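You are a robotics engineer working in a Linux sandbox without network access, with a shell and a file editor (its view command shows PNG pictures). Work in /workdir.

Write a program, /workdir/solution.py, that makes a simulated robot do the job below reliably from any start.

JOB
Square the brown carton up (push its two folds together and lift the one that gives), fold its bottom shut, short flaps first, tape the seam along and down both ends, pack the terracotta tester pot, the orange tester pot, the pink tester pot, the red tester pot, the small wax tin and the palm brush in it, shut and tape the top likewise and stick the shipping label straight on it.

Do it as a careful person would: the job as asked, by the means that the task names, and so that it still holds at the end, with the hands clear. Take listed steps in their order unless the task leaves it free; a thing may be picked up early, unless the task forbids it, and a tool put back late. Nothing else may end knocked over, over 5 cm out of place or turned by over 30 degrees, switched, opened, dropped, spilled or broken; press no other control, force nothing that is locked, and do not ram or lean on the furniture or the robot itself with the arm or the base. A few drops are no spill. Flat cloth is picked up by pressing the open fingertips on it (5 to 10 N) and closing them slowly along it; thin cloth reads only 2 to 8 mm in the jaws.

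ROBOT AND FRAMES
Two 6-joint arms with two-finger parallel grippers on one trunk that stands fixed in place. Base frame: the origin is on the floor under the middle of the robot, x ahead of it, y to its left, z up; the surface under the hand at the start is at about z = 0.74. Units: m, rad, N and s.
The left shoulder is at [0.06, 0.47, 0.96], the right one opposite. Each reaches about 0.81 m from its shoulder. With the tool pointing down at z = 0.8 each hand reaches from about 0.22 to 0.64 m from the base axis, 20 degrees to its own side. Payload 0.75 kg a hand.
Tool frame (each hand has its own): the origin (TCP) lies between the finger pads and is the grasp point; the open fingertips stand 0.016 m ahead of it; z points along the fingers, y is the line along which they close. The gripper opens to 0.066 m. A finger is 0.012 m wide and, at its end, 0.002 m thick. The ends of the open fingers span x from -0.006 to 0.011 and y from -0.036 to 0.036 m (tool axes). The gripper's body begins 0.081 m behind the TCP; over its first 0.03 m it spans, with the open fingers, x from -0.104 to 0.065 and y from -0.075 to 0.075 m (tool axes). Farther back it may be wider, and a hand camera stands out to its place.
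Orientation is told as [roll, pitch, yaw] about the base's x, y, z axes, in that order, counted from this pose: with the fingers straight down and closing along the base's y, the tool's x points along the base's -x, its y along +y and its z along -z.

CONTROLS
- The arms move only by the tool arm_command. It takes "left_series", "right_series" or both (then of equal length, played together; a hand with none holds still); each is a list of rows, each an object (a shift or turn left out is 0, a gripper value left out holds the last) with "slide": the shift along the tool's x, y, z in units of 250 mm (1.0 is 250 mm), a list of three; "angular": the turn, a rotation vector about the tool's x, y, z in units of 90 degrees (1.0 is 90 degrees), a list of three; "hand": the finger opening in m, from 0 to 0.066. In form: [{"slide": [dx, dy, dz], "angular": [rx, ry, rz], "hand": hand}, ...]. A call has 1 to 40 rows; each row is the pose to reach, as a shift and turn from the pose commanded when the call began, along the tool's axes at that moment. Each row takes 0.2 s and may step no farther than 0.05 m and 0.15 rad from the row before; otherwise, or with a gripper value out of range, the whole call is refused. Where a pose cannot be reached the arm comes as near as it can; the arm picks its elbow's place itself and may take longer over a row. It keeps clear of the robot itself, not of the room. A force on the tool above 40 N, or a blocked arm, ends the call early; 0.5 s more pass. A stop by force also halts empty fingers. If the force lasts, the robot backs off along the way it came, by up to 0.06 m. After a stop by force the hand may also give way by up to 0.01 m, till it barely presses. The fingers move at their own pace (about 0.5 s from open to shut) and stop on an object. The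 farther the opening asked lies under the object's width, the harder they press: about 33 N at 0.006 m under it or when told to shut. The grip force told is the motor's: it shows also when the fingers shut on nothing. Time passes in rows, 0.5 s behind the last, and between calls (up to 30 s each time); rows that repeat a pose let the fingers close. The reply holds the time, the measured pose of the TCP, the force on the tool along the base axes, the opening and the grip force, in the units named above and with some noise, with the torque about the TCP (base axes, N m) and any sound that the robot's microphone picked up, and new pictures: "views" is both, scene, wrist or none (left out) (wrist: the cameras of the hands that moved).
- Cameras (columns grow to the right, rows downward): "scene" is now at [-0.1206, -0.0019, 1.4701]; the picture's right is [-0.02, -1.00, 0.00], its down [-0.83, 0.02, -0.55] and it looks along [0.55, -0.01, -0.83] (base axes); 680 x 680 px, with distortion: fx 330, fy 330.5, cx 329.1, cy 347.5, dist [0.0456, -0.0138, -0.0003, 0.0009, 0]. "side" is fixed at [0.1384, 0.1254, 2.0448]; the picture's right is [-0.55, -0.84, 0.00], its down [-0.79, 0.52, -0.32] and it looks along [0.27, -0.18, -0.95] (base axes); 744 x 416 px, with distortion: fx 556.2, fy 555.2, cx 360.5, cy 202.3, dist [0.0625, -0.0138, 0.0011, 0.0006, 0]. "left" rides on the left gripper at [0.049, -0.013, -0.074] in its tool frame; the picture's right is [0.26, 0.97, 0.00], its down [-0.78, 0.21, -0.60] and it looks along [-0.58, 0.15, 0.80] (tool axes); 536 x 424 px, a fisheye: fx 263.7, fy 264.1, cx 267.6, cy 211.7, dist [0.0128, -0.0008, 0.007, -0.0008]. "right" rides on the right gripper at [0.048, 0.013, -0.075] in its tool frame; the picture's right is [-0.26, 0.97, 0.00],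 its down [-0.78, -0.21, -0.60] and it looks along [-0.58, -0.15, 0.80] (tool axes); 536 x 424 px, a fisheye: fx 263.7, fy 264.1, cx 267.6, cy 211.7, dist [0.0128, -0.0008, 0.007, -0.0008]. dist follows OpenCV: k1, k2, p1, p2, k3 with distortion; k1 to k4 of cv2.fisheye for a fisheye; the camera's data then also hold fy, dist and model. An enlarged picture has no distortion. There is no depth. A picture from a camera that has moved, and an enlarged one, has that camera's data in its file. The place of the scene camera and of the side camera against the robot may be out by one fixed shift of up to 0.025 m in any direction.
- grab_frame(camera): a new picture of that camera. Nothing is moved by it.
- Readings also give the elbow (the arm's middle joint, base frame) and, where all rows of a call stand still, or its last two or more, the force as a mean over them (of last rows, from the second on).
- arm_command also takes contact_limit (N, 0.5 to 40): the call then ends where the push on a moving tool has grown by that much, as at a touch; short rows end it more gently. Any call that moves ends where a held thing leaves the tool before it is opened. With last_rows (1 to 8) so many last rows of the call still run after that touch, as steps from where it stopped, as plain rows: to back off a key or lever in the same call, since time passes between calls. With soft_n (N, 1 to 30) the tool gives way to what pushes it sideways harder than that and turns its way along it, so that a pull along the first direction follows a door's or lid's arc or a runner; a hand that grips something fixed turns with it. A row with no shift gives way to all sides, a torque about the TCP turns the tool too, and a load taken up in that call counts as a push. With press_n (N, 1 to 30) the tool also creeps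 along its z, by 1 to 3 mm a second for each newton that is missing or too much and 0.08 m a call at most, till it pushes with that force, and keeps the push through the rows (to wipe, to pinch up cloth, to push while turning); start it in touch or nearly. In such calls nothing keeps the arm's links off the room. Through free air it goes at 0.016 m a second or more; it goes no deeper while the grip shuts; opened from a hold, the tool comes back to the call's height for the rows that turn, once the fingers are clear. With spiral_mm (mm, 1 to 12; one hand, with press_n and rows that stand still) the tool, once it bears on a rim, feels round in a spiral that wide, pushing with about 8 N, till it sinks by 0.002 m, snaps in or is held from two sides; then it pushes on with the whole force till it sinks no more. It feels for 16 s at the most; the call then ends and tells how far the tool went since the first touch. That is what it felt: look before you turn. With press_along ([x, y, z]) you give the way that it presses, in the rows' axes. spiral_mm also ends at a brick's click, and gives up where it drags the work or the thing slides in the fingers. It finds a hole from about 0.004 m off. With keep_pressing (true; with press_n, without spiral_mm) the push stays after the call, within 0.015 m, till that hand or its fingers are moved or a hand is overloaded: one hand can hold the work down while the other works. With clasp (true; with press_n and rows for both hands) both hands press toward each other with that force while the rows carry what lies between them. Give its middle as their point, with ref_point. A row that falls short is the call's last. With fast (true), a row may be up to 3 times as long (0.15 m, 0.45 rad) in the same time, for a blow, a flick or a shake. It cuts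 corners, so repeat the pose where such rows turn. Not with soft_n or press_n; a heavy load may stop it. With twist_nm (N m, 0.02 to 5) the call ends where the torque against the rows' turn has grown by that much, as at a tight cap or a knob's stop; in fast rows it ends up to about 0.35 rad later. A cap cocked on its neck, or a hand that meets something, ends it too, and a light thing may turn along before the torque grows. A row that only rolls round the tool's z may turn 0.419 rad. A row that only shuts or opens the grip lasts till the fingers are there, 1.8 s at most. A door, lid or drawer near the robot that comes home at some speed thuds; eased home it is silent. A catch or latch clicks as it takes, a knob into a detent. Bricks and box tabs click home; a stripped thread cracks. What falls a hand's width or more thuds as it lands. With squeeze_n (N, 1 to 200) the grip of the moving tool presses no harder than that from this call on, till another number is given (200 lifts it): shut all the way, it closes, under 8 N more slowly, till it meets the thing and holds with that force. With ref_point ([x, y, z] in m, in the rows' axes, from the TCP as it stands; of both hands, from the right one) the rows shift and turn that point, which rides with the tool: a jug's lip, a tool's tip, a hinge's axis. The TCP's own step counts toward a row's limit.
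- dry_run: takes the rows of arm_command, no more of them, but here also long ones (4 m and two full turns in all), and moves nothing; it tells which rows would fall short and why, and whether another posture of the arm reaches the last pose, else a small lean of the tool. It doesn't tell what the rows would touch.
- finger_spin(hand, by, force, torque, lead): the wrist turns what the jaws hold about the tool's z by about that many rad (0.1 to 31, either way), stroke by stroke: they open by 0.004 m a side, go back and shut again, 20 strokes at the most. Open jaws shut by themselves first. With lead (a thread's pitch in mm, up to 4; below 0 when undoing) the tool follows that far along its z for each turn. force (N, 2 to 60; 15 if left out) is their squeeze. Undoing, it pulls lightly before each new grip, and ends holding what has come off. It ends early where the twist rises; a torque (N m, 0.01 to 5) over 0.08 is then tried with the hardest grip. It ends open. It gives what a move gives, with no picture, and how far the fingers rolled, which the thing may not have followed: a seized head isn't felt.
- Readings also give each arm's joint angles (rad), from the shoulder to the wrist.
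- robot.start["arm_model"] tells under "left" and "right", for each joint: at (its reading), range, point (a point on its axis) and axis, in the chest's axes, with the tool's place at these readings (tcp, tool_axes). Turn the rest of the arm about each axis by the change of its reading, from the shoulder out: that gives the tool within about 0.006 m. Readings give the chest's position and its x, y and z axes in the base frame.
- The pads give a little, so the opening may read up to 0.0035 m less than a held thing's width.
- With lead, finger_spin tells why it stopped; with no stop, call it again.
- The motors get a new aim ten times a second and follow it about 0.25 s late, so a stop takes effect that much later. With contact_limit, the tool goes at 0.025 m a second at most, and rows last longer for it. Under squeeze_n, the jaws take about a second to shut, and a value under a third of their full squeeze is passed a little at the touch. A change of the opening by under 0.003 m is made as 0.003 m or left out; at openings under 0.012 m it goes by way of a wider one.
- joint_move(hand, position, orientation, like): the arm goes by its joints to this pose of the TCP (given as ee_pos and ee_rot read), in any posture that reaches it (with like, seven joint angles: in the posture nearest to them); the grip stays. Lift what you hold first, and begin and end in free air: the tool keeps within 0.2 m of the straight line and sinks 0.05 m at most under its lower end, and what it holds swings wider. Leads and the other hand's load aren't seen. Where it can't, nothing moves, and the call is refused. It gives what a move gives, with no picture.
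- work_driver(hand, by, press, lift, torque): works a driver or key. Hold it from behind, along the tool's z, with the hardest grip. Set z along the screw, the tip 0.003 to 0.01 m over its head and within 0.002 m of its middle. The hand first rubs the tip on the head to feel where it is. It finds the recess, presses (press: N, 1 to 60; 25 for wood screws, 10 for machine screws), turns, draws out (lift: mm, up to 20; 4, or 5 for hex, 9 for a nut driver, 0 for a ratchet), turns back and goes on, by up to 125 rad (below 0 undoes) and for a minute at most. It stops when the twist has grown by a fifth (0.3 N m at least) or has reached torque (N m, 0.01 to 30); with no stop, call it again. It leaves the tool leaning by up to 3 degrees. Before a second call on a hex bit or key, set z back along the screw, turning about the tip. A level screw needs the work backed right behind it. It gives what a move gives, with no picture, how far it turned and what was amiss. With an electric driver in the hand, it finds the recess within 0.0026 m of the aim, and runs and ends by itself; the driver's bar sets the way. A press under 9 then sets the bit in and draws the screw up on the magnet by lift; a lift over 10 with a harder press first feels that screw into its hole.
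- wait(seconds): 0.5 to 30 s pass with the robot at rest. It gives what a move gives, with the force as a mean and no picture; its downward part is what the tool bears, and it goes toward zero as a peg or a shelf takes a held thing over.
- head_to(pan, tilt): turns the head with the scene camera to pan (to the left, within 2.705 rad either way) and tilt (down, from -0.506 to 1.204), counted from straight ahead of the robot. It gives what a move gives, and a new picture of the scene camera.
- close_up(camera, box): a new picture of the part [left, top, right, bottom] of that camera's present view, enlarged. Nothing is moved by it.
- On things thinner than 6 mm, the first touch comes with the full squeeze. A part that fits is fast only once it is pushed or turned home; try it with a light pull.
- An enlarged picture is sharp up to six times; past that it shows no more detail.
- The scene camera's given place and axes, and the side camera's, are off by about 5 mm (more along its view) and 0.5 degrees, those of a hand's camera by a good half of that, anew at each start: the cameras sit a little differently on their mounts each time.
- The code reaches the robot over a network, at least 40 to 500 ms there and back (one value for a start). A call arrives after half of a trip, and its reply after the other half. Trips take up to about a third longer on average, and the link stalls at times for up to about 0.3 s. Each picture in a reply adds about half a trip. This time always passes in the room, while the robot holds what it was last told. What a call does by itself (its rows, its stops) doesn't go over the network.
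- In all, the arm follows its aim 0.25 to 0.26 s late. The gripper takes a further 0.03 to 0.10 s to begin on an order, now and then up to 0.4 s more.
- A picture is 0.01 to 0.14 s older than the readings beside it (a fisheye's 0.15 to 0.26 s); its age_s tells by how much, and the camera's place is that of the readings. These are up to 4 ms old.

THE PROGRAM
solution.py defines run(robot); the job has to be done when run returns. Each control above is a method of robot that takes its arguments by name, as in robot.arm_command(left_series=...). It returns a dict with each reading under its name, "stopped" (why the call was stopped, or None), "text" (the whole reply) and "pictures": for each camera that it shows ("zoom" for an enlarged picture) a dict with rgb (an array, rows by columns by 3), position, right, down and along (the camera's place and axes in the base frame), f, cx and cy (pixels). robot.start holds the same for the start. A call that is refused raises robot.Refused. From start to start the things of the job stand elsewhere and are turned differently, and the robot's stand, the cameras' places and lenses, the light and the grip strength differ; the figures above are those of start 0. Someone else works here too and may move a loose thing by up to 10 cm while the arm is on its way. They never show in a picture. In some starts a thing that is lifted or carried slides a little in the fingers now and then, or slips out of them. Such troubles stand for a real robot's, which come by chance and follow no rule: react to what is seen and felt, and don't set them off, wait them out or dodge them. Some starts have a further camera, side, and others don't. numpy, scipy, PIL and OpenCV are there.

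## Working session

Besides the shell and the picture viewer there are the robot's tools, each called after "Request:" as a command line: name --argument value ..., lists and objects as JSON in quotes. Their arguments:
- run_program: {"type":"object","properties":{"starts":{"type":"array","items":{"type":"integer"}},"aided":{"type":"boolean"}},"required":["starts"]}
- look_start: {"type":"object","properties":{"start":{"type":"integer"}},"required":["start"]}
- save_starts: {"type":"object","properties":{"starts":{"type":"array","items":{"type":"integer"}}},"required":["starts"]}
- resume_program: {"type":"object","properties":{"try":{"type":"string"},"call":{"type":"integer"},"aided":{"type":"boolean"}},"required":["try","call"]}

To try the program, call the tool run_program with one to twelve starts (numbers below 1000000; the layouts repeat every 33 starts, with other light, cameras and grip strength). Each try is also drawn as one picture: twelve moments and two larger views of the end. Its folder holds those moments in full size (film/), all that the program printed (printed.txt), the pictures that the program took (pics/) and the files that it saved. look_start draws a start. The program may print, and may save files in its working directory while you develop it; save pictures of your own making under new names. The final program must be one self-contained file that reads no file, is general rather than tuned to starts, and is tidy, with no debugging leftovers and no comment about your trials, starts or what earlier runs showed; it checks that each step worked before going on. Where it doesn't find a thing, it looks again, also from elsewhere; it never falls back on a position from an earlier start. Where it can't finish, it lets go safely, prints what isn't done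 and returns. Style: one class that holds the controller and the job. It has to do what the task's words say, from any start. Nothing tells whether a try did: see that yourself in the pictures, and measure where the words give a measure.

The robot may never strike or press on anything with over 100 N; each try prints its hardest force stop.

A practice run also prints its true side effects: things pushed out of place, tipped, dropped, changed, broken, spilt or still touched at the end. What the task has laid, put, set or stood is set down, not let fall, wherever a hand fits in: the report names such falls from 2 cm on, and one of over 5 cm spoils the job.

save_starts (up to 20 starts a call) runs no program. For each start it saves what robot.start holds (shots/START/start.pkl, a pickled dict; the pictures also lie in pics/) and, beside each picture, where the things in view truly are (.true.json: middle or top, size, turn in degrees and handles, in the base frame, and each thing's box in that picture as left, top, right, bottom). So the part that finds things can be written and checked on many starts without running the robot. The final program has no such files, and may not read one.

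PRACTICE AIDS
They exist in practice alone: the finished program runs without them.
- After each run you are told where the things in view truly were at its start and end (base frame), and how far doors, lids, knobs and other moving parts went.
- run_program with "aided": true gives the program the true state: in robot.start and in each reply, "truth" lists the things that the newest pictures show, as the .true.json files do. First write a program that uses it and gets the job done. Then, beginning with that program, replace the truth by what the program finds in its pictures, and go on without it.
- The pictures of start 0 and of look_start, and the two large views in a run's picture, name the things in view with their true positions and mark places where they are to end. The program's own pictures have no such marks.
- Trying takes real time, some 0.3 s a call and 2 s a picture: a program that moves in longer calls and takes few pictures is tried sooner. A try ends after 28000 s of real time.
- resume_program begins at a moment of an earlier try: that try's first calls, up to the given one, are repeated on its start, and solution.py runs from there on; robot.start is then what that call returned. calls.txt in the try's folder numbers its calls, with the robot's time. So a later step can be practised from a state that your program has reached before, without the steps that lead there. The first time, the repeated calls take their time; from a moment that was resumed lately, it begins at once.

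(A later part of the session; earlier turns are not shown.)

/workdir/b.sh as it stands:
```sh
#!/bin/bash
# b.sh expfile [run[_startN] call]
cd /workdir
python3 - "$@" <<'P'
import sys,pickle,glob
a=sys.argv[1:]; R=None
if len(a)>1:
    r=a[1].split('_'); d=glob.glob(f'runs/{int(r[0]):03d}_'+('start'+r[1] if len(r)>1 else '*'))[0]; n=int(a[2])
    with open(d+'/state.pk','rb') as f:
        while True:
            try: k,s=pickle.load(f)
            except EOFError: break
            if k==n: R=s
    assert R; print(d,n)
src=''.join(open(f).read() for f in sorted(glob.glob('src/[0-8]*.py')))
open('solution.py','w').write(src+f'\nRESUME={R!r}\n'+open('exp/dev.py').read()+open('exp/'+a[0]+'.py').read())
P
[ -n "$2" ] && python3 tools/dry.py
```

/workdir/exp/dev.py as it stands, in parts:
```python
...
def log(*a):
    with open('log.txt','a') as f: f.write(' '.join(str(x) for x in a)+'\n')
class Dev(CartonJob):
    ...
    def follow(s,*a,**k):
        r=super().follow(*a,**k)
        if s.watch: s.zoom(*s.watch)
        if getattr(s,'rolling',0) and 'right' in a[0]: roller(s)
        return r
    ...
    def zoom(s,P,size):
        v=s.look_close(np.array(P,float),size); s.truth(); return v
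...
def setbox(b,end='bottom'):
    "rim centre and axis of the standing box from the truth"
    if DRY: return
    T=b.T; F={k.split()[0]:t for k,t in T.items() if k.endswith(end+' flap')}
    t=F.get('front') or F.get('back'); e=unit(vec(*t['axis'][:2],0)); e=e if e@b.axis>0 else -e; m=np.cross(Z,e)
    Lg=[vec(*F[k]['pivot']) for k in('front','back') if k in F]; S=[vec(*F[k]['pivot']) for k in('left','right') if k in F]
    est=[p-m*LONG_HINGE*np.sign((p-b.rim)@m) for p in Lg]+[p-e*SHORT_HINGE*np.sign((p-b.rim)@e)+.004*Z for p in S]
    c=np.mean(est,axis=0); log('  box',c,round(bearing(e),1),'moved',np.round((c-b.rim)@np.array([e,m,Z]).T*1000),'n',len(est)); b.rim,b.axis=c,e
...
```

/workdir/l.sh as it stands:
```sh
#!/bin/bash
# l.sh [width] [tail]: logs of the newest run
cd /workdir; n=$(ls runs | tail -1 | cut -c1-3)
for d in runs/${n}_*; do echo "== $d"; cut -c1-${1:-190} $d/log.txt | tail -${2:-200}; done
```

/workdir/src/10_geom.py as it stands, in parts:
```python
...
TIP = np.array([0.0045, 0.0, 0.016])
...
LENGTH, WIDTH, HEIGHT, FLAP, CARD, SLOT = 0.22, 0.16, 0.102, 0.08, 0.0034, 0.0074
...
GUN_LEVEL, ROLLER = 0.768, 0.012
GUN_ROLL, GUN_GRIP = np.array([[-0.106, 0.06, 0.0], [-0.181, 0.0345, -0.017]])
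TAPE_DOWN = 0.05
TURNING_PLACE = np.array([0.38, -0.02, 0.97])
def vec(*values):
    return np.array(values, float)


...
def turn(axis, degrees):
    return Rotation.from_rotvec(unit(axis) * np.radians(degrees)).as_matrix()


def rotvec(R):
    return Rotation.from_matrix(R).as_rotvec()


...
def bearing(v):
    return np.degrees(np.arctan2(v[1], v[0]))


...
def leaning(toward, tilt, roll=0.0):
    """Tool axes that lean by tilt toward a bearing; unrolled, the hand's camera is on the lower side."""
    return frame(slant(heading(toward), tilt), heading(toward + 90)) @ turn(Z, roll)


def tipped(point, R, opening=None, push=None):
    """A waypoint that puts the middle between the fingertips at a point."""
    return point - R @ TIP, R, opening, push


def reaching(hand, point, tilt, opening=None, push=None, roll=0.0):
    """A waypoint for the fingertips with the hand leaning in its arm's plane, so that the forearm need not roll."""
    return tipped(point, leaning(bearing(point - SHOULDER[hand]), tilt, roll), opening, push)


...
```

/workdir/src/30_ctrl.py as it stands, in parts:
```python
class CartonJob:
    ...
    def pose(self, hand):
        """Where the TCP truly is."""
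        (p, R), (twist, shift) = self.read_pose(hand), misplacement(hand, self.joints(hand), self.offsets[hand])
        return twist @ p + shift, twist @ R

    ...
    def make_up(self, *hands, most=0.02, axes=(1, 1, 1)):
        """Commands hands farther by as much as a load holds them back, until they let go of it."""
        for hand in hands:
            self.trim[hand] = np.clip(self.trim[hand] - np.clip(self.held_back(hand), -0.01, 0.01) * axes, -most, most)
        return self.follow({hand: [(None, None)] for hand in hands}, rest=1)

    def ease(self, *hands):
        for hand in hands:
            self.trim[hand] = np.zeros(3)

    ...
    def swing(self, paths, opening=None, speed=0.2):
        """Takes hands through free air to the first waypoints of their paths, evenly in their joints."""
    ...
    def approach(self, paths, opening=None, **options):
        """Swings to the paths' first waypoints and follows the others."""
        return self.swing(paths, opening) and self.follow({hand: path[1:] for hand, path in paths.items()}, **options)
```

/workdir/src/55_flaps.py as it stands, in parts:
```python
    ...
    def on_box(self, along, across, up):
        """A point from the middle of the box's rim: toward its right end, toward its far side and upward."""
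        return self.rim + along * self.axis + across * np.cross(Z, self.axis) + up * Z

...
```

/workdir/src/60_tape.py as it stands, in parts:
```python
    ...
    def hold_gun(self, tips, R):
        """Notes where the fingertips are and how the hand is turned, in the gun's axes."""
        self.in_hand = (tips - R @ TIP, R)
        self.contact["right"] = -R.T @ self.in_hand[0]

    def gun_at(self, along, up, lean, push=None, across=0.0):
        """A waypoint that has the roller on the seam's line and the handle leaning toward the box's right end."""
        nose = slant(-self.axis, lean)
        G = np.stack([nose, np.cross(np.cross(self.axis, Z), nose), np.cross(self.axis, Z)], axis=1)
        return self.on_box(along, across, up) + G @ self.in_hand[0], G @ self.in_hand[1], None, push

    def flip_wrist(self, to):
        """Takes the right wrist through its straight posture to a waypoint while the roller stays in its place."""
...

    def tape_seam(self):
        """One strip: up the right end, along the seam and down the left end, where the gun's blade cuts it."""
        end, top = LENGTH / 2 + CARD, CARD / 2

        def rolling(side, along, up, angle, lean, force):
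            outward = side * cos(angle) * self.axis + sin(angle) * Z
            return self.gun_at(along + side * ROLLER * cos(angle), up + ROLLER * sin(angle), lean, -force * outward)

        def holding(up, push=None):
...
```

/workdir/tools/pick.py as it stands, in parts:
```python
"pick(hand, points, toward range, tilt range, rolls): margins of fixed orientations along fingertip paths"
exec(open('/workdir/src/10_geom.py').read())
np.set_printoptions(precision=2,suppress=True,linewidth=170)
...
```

View /workdir/tmp/m.png

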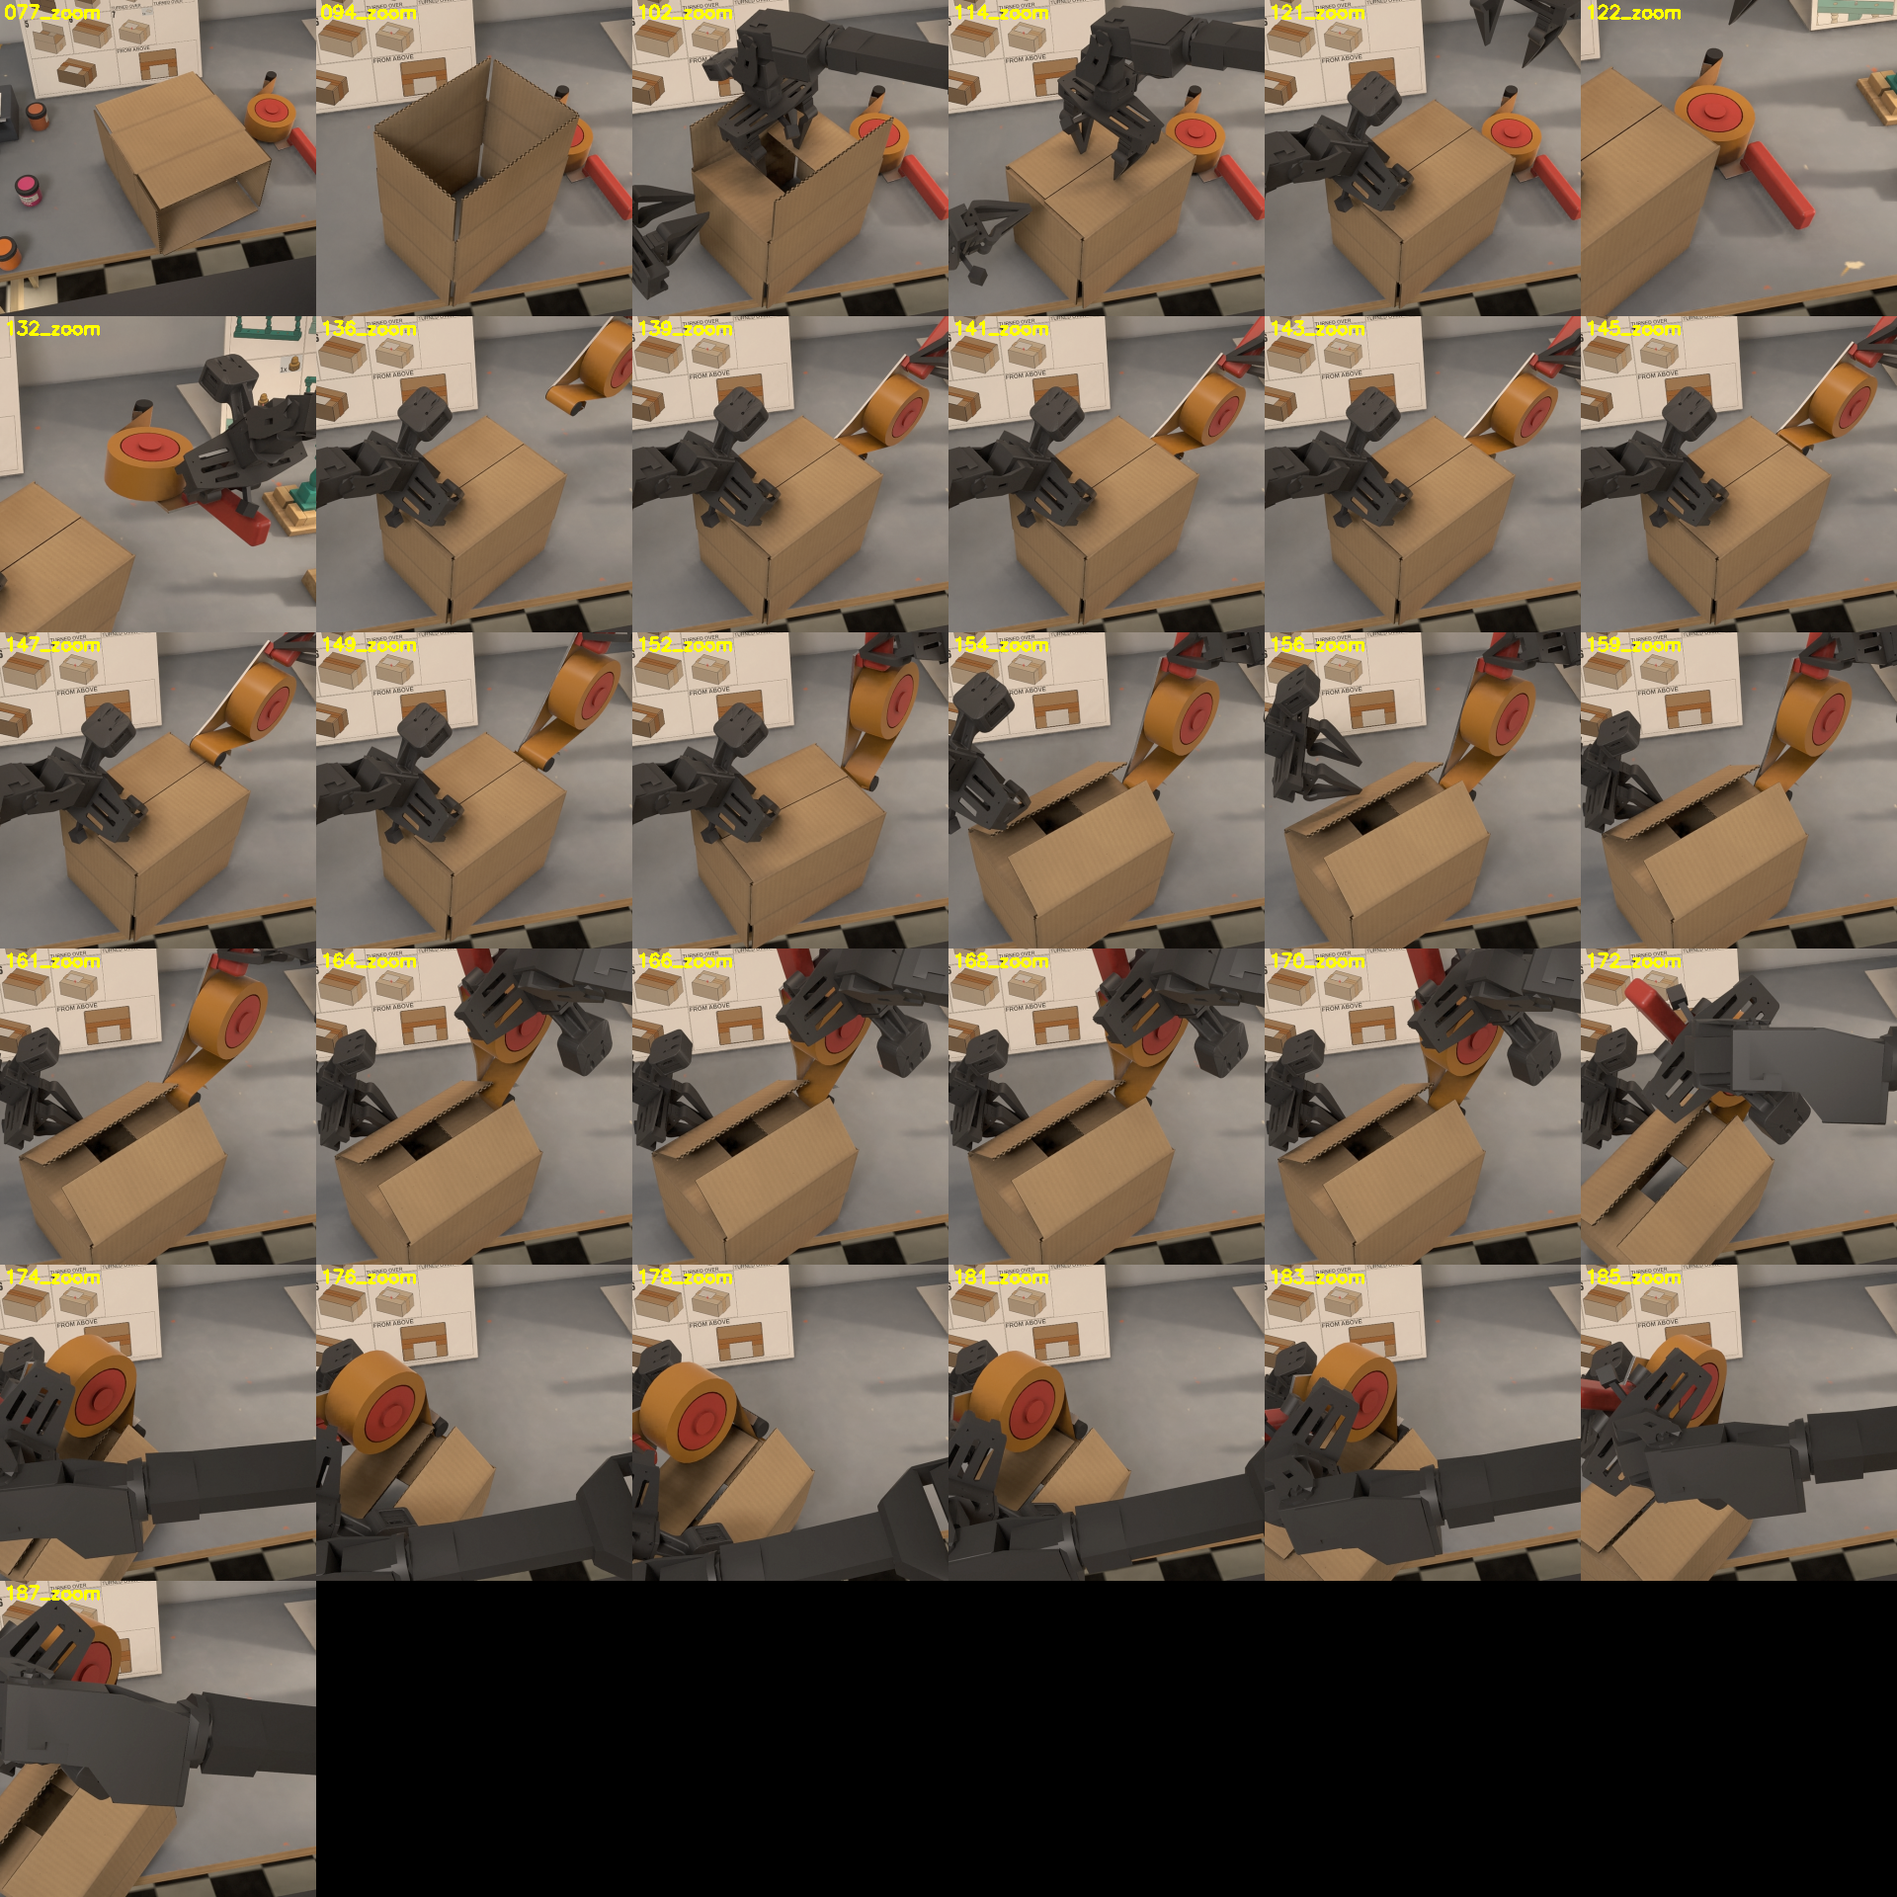

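```bash
cd /workdir && python3 - <<'E'
s=open('src/60_tape.py').read()
a=s.index("    def tape_seam")
s=s[:a]+'''    def roll(self, *path, speed=0.04):
        """Leads the roller through places (along, up) with a lean and a push (toward the left end, downward)."""
        return self.follow({"right": [self.gun_at(along, up, lean, -leftward * self.axis - down * Z)
                                      for along, up, lean, leftward, down in path]}, speed=speed)

    def start_strip(self):
        """Sticks the tape on the right end, and rolls it up and over the edge till it holds the flaps."""
        self.swing({"right": [self.gun_at(0.2, 0.03, 50), self.gun_at(0.13, -TAPE_DOWN, 50), self.gun_at(0.04, 0.02, 20)]})
        self.roll((ON_END + 0.015, 0.01 - TAPE_DOWN, 50, 0, 0), speed=0.1)
        self.make_up("right")
        self.roll((ON_END, 0.01 - TAPE_DOWN, 50, 2.5, 0))
        self.roll((ON_END, -0.005, 45, 2.5, 0), (ON_END - 0.008, ON_TOP, 38, 2, 0))
        self.roll((0.1, ON_TOP, 28, 1.5, 2))
        self.roll((0.08, ON_TOP, 22, 1, 4), (0.03, ON_TOP, 20, 0.5, 4))

    def finish_strip(self):
        """Rolls the tape on along the seam and down the left end, where the gun's blade cuts it."""
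        def holding(up, push=None):
            return tipped(self.on_box(-0.06, 0.058, up), leaning(bearing(self.axis) - 41, 60), 0.01, push)

        self.follow({"left": [reaching("left", self.on_box(-0.035, 0, 0.02), 52, push=0),
                              reaching("left", self.on_box(-0.12, 0.04, 0.06), 45)]})
        self.approach({"left": [holding(0.03), holding(0.003, -10 * Z)]}, speed=0.05)
        self.roll((0.03, ON_TOP + 0.02, 20, 0, 0))
        self.flip_wrist(self.gun_at(0.03, ON_TOP + 0.02, -20))
        self.roll((0.04, ON_TOP + 0.01, -20, 0, 0))
        self.make_up("right")
        self.roll((0.04, ON_TOP, -20, 0, 4), (-0.04, ON_TOP, -30, 0.5, 4))
        self.roll((-0.1, ON_TOP, -48, 0.5, 3))
        self.roll((0.005 - ON_END, ON_TOP - 0.002, -55, 0.5, 1.5), (-ON_END, -0.005, -58, 0, 1))
        self.roll((-ON_END, -0.015, -60, -2.5, 1), (-ON_END, -TAPE_DOWN, -60, -2.5, 0.5))
        for lean in (-50, -40, -30):
            self.roll((-ON_END, -TAPE_DOWN, lean, -2, 0))
        self.roll((-ON_END - 0.03, 0.02 - TAPE_DOWN, -30, 0, 0), (-ON_END - 0.04, 0.06, -30, 0, 0), speed=0.08)
        self.ease("right")
'''
open('src/60_tape.py','w').write(s)
s=open('src/10_geom.py').read()
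s=s.replace("TAPE_DOWN = 0.05","TAPE_DOWN, ON_END, ON_TOP = 0.05, LENGTH / 2 + CARD + ROLLER, CARD / 2 + ROLLER")
open('src/10_geom.py','w').write(s)
E
cat >> exp/dev.py <<'E'
def truehand(b):
    "in-hand pose from the truth while the gun is about level"
    t=b.T.get('red tape gun')
    if not t: return
    G=turn(Z,t['yaw'])@turn(Y,t['tilt']); r=vec(*t['centre'])+G@vec(.1385,-.0525,0); p,R=b.pose('right')
    Rh=G.T@R; tips=G.T@(p+R@TIP-r); log('  in hand',np.round(tips*1000),np.round(np.degrees(rotvec(Rh@leaning(0,37.5).T)),1)); b.hold_gun(tips,Rh)
E
cat > exp/e43.py <<'E'
def script(b):
    b.zoom(vec(.5,-.4,.92),.4); truehand(b); b.rolling=True
    b.watch=(b.on_box(.09,0,0),.25)
    b.start_strip(); b.watch=(b.on_box(0,0,0),.36); setbox(b)
    b.finish_strip()
    b.zoom(b.on_box(-.11,0,-.02),.2)
E
./b.sh e43 58 102
```

```text
runs/058_start22 102
DRY #129: joint step 0.55
DRY t=63 ok
```

Request:
resume_program --try "058_start22" --call 102 --aided true

```text
start 22: the program ran to its end; ended at 356 s after 50 calls; force stops 0; side effects: kit carton back bottom is still touched; kit gun is still touched; picture: runs/059_start22/film.png
truly, at the start (base frame, m): brown carton middle [0.48, -0.005, 0.742], turned -90.0 degrees; terracotta tester pot middle [0.656, 0.117, 0.766], turned 44.0 degrees; brown carton inside top [0.435, -0.005, 0.823], turned -90.0 degrees; orange tester pot middle [0.316, 0.181, 0.766], turned 121.0 degrees; pink tester pot middle [0.449, 0.139, 0.766], turned -119.0 degrees; red tester pot middle [0.467, 0.268, 0.766], turned -69.0 degrees; small wax tin middle [0.548, 0.328, 0.754], turned -126.0 degrees; palm brush middle [0.35, 0.31, 0.771], turned 65.0 degrees; shipping label middle [0.64, 0.225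, 0.815], turned -90.0 degrees; brown carton left bottom flap middle [0.393, 0.025, 0.748], turned to 0.0 degrees (shut 90.0, open 0.0); brown carton front bottom flap middle [0.389, -0.005, 0.742], turned to 0.0 degrees (shut 90.0, open 0.0); brown carton left wall middle [0.48, 0.025, 0.748], turned to 2.0 degrees (shut 90.0, open 0.0); brown carton back bottom flap middle [0.389, -0.165, 0.751], turned to 0.0 degrees (shut 90.0, open 0.0); brown carton back wall middle [0.48, -0.165, 0.751], turned to 178.0 degrees (shut 90.0, open 0.0); brown carton left top flap middle [0.567, 0.025, 0.748], turned to 0.0 degrees (shut 90.0, open 0.0); brown carton front top flap middle [0.571, -0.005, 0.742], turned to 0.0 degrees (shut 90.0, open 0.0)
truly, at the end (base frame, m): brown carton middle [0.325, -0.222, 0.871], turned -60.0 degrees; terracotta tester pot middle [0.656, 0.117, 0.766], turned 44.0 degrees; brown carton inside top [0.396, -0.181, 0.916], turned -60.0 degrees; orange tester pot middle [0.316, 0.181, 0.766], turned 121.0 degrees; pink tester pot middle [0.449, 0.139, 0.766], turned -119.0 degrees; red tester pot middle [0.467, 0.268, 0.766], turned -69.0 degrees; small wax tin middle [0.548, 0.328, 0.754], turned -126.0 degrees; palm brush middle [0.35, 0.31, 0.771], turned 65.0 degrees; shipping label middle [0.64, 0.225, 0.815], turned -90.0 degrees; red tape gun middle [0.297, -0.02, 1.148], turned -61.0 degrees; brown carton left bottom flap middle [0.361, -0.121, 0.918], turned to 90.0 degrees (shut 90.0, open 0.0); brown carton back bottom flap middle [0.433, -0.163, 0.922], turned to 90.3 degrees (shut 90.0, open 0.0); brown carton back wall middle [0.468, -0.143, 0.871], turned to 91.1 degrees (shut 90.0, open 0.0); brown carton left wall middle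 [0.341, -0.086, 0.871], turned to 88.9 degrees (shut 90.0, open 0.0); brown carton front bottom flap middle [0.36, -0.202, 0.922], turned to 90.2 degrees (shut 90.0, open 0.0); brown carton right bottom flap middle [0.433, -0.244, 0.918], turned to 90.0 degrees (shut 90.0, open 0.0)
truly, parts that move: brown carton left bottom flap turns from 90 (shut) to 0 (open) degrees: 0 at the start, 0 to 101 on the way, 90 at the end; brown carton front bottom flap turns from 90 (shut) to 0 (open) degrees: 0 at the start, -0.7 to 90.3 on the way, 90.2 at the end; brown carton left wall turns from 90 (shut) to 0 (open) degrees: 2 at the start, 2 to 92.9 on the way, 88.9 at the end; brown carton back bottom flap turns from 90 (shut) to 0 (open) degrees: 0 at the start, 0 to 90.3 on the way, 90.3 at the end; brown carton back wall turns from 90 (shut) to 0 (open) degrees: 178 at the start, 87.1 to 178 on the way, 91.1 at the end; brown carton left top flap turns from 90 (shut) to 0 (open) degrees: 0 at the start, 0 to 0 on the way, -0 at the end; brown carton front top flap turns from 90 (shut) to 0 (open) degrees: 0 at the start, 0 to 0 on the way, 0 at the end; brown carton right bottom flap turns from 90 (shut) to 0 (open) degrees: 0 at the start, 0 to 101.2 on the way, 90 at the end
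```

```bash
cd /workdir && ./l.sh 150 | sed 's/brown carton/bc/; s/red tape gun/gun/; s/| gun [^|]*//' | head -90; python3 tools/m.py last -k zoom -c 6 -s 320
```

```text
== runs/059_start22
  @103 bc [0.325, -0.223, 0.871] y-60.0 t90 | Bb=90 Bw=91 Fb=90 Lb=90 Lw=89 Rb=90
  in hand [-180.   37.  -20.] [ 0.2 -1.2 -0.5]
#105 t=299 r tip=[ 0.598 -0.487  1.032] d=[ 0 -1 -6] dR=[0 0 0] F=[-12   6  -5] o=21.7 g=33
  @106 bc [0.325, -0.223, 0.871] y-60.0 t90 | Bb=90 Bw=91 Fb=90 Lb=90 Lw=89 Rb=90
    roller [201.  -1.  24.] gun true-model [ 5.  5. -2.] axis [ -0. -57.   0.]
#107 sync r [ 0 -1 -6] [-1 -2 -6] [-0.1  0.4 -0.1]
#108 t=302 r tip=[ 0.568 -0.433  0.962] d=[-1 -1 -6] dR=[0 1 0] F=[10 -4 -7] o=21.7 g=34
  @109 bc [0.325, -0.223, 0.871] y-60.0 t90 | Bb=90 Bw=91 Fb=90 Lb=90 Lw=89 Rb=90
    roller [140.  -1. -46.] gun true-model [ 5.  5. -2.] axis [  0. -57.   1.]
#110 t=303 r tip=[ 0.567 -0.432  0.964] d=[-1  1 -4] dR=[0 1 0] F=[  2  -2 -10] o=21.7 g=33
  @111 bc [0.325, -0.223, 0.871] y-60.0 t90 | Bb=90 Bw=91 Fb=90 Lb=90 Lw=89 Rb=90
    roller [139.  -0. -44.] gun true-model [ 5.  5. -1.] axis [  0. -57.   1.]
#112 t=304 r tip=[ 0.561 -0.417  0.968] d=[-1  2  1] dR=[0 1 0] F=[12 -5 -7] o=21.7 g=34
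    ['heard: rip']
  @113 bc [0.325, -0.222, 0.871] y-60.0 t90 | Bb=90 Bw=91 Fb=90 Lb=90 Lw=89 Rb=90
    roller [123.   1. -39.] gun true-model [ 5.  4. -1.] axis [  0. -57.   1.]
#114 t=308 r tip=[ 0.544 -0.385  1.056] d=[-5 13  8] dR=[2 2 1] F=[10 -2 -5] o=21.7 g=33
    ['heard: rip, rip']
  @115 bc [0.325, -0.222, 0.871] y-60.0 t90 | Bb=90 Bw=91 Fb=90 Lb=90 Lw=89 Rb=90
    roller [104.   2.  22.] gun true-model [ 6.  3. -0.] axis [  1. -57.   0.]
#116 t=310 r tip=[ 0.523 -0.356  1.077] d=[-6  3  1] dR=[0 1 1] F=[ 9 -1  0] o=21.7 g=33
  @117 bc [0.325, -0.222, 0.871] y-60.0 t90 | Bb=90 Bw=91 Fb=90 Lb=90 Lw=89 Rb=90
    roller [94. -3. 15.] gun true-model [5. 4. 1.] axis [  1. -57.   1.]
#118 t=313 r tip=[ 0.478 -0.286  1.094] d=[  0 -12  -2] dR=[-3 -1  1] F=[ 7 -1  5] o=21.7 g=33
    ['heard: rip, rip']
  @119 bc [0.325, -0.222, 0.871] y-60.0 t90 | Bb=90 Bw=91 Fb=90 Lb=90 Lw=89 Rb=90
    roller [41. -6. 12.] gun true-model [4. 4. 2.] axis [  1. -57.   1.]
  box [ 0.397 -0.183  0.922] -60.1 moved [-0.  2.  0.] n 4
#120 t=316 l tip=[ 0.373 -0.058  0.983] d=[1 1 1] dR=[0 0 0] F=[ 4 -9  0] o=50.4 g=0
  @121 bc [0.325, -0.222, 0.871] y-60.0 t90 | Bb=90 Bw=91 Fb=90 Lb=90 Lw=89 Rb=90
#122 t=321 l tip=[ 0.417 -0.102  0.954] d=[0 0 2] dR=[0 0 0] F=[-9  8  0] o=50.4 g=0
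  @123 bc [0.325, -0.222, 0.871] y-60.0 t90 | Bb=90 Bw=91 Fb=90 Lb=90 Lw=89 Rb=90
#124 sync l [0 0 2] [0 0 2] [-0.6  0.   0.1]
#125 t=324 l tip=[ 0.422 -0.096  0.925] d=[5 6 0] dR=[ 3 -4 -1] F=[ 4 -4 19] o=10.2 g=0
  @126 bc [0.325, -0.222, 0.871] y-60.0 t90 | Bb=90 Bw=91 Fb=90 Lb=90 Lw=89 Rb=90
#127 t=325 r tip=[ 0.477 -0.281  1.109] d=[-3 -1 -2] dR=[-1  1  0] F=[  1  -1 -10] o=21.7 g=33
  @128 bc [0.325, -0.222, 0.871] y-60.0 t90 | Bb=90 Bw=91 Fb=90 Lb=90 Lw=89 Rb=90
    roller [29. -3. 32.] gun true-model [4. 3. 2.] axis [  0. -57.   1.]
#129 t=330 r tip=[ 0.382 -0.271  1.128] d=[0 0 0] dR=[0 0 0] F=[6 2 1] o=21.7 g=33
    ["right hand out of reach, approached as far as the arm can: row 17 (row 17: the arm can't take that pose from t"]
  @130 bc [0.325, -0.222, 0.871] y-60.0 t90 | Bb=90 Bw=91 Fb=90 Lb=90 Lw=89 Rb=90
    roller [29.  2. 36.] gun true-model [1. 1. 6.] axis [  1. -52. -25.]
#131 t=331 r tip=[ 0.382 -0.271  1.128] d=[0 0 0] dR=[0 0 0] F=[ 0  2 -3] o=21.7 g=33
    ["right hand out of reach, approached as far as the arm can: row 1 (row 1: the arm can't take that pose from thi"]
  @132 bc [0.325, -0.222, 0.871] y-60.0 t90 | Bb=90 Bw=91 Fb=90 Lb=90 Lw=89 Rb=90
    roller [29.  1. 35.] gun true-model [1. 1. 6.] axis [  2. -52. -25.]
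#133 t=332 r tip=[ 0.381 -0.271  1.134] d=[1 1 8] dR=[ 1 -1  0] F=[-2  3 -5] o=21.7 g=33
  @134 bc [0.325, -0.222, 0.871] y-60.0 t90 | Bb=90 Bw=91 Fb=90 Lb=90 Lw=89 Rb=90
    roller [28.  3. 43.] gun true-model [1. 1. 6.] axis [  2. -51. -25.]
#135 t=333 r tip=[ 0.381 -0.271  1.135] d=[0 0 0] dR=[0 0 0] F=[-2  2 -6] o=21.7 g=33
    ["right hand out of reach, approached as far as the arm can: row 1 (row 1: the arm can't take that pose from thi"]
  @136 bc [0.325, -0.222, 0.871] y-60.0 t90 | Bb=90 Bw=91 Fb=90 Lb=90 Lw=89 Rb=90
    roller [28.  3. 43.] gun true-model [1. 0. 6.] axis [  2. -51. -26.]
#137 t=334 r tip=[ 0.381 -0.269  1.138] d=[0 0 0] dR=[0 0 0] F=[-3  1 -6] o=21.7 g=34
    ["right hand out of reach, approached as far as the arm can: row 1 (row 1: the arm can't take that pose from thi"]
  @138 bc [0.325, -0.222, 0.871] y-60.0 t90 | Bb=90 Bw=91 Fb=90 Lb=90 Lw=89 Rb=90
    roller [27.  4. 46.] gun true-model [1. 1. 6.] axis [  2. -51. -26.]
#139 t=335 r tip=[ 0.38  -0.268  1.14 ] d=[0 0 0] dR=[0 0 0] F=[-1  1 -6] o=21.7 g=33
    ["right hand out of reach, approached as far as the arm can: row 1 (row 1: the arm can't take that pose from thi"]
  @140 bc [0.325, -0.222, 0.871] y-60.0 t90 | Bb=90 Bw=91 Fb=90 Lb=90 Lw=89 Rb=90
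    roller [26.  7. 49.] gun true-model [0. 1. 7.] axis [  2. -51. -26.]
#142 t=348 r tip=[0.297 0.053 1.028] d=[21 -5 41] dR=[-1 -4  0] F=[0 4 7] o=23.4 g=33
    ['heard: rip']
  @143 bc [0.325, -0.222, 0.871] y-60.0 t90 | Bb=90 Bw=91 Fb=90 Lb=90 Lw=89 Rb=90
    roller [-111.   15.   -9.] gun true-model [-1. -3. 10.] axis [ -0. -57.  -3.]
#144 t=349 r tip=[0.307 0.033 1.05 ] d=[23 -3 39] dR=[-1 -4  0] F=[ 0 14  2] o=23.8 g=33
    ['heard: rip']
  @145 bc [0.325, -0.222, 0.871] y-60.0 t90 | Bb=90 Bw=91 Fb=90 Lb=90 Lw=89 Rb=90
    roller [-111.   18.  -11.] gun true-model [ 0. -2. 12.] axis [  0. -57.  -3.]
#146 t=351 r tip=[0.321 0.01  1.072] d=[27 -5 43] dR=[-1 -5  1] F=[ 0 10  5] o=23.8 g=33
  @147 bc [0.325, -0.222, 0.871] y-60.0 t90 | Bb=90 Bw=91 Fb=90 Lb=90 Lw=89 Rb=90
    roller [-108.   21.   -7.] gun true-model [ 1. -2. 12.] axis [  1. -57.  -4.]
#148 t=353 r tip=[ 0.335 -0.017  1.09 ] d=[30 -4 47] dR=[-1 -6  1] F=[ 0 10  8] o=23.8 g=33
  @149 bc [0.325, -0.222, 0.871] y-60.0 t90 | Bb=90 Bw=91 Fb=90 Lb=90 Lw=89 Rb=90
    roller [-106.   24.   -3.] gun true-model [ 4. -2. 12.] axis [  1. -57.  -5.]
#150 t=356 r tip=[0.301 0.021 1.175] d=[ 4  2 18] dR=[ 1 -2  1] F=[ -1 -15 -11] o=22.1 g=34
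    ['heard: rip']
  @151 bc [0.325, -0.222, 0.871] y-60.0 t90 | Bb=90 Bw=91 Fb=90 Lb=90 Lw=89 Rb=90
    roller [-165.    5.   78.] gun true-model [-0. -4.  2.] axis [  1. -57.  -2.]
  @152 bc [0.325, -0.222, 0.871] y-60.0 t90 | Bb=90 Bw=91 Fb=90 Lb=90 Lw=89 Rb=90
runs/059_start22 25
```

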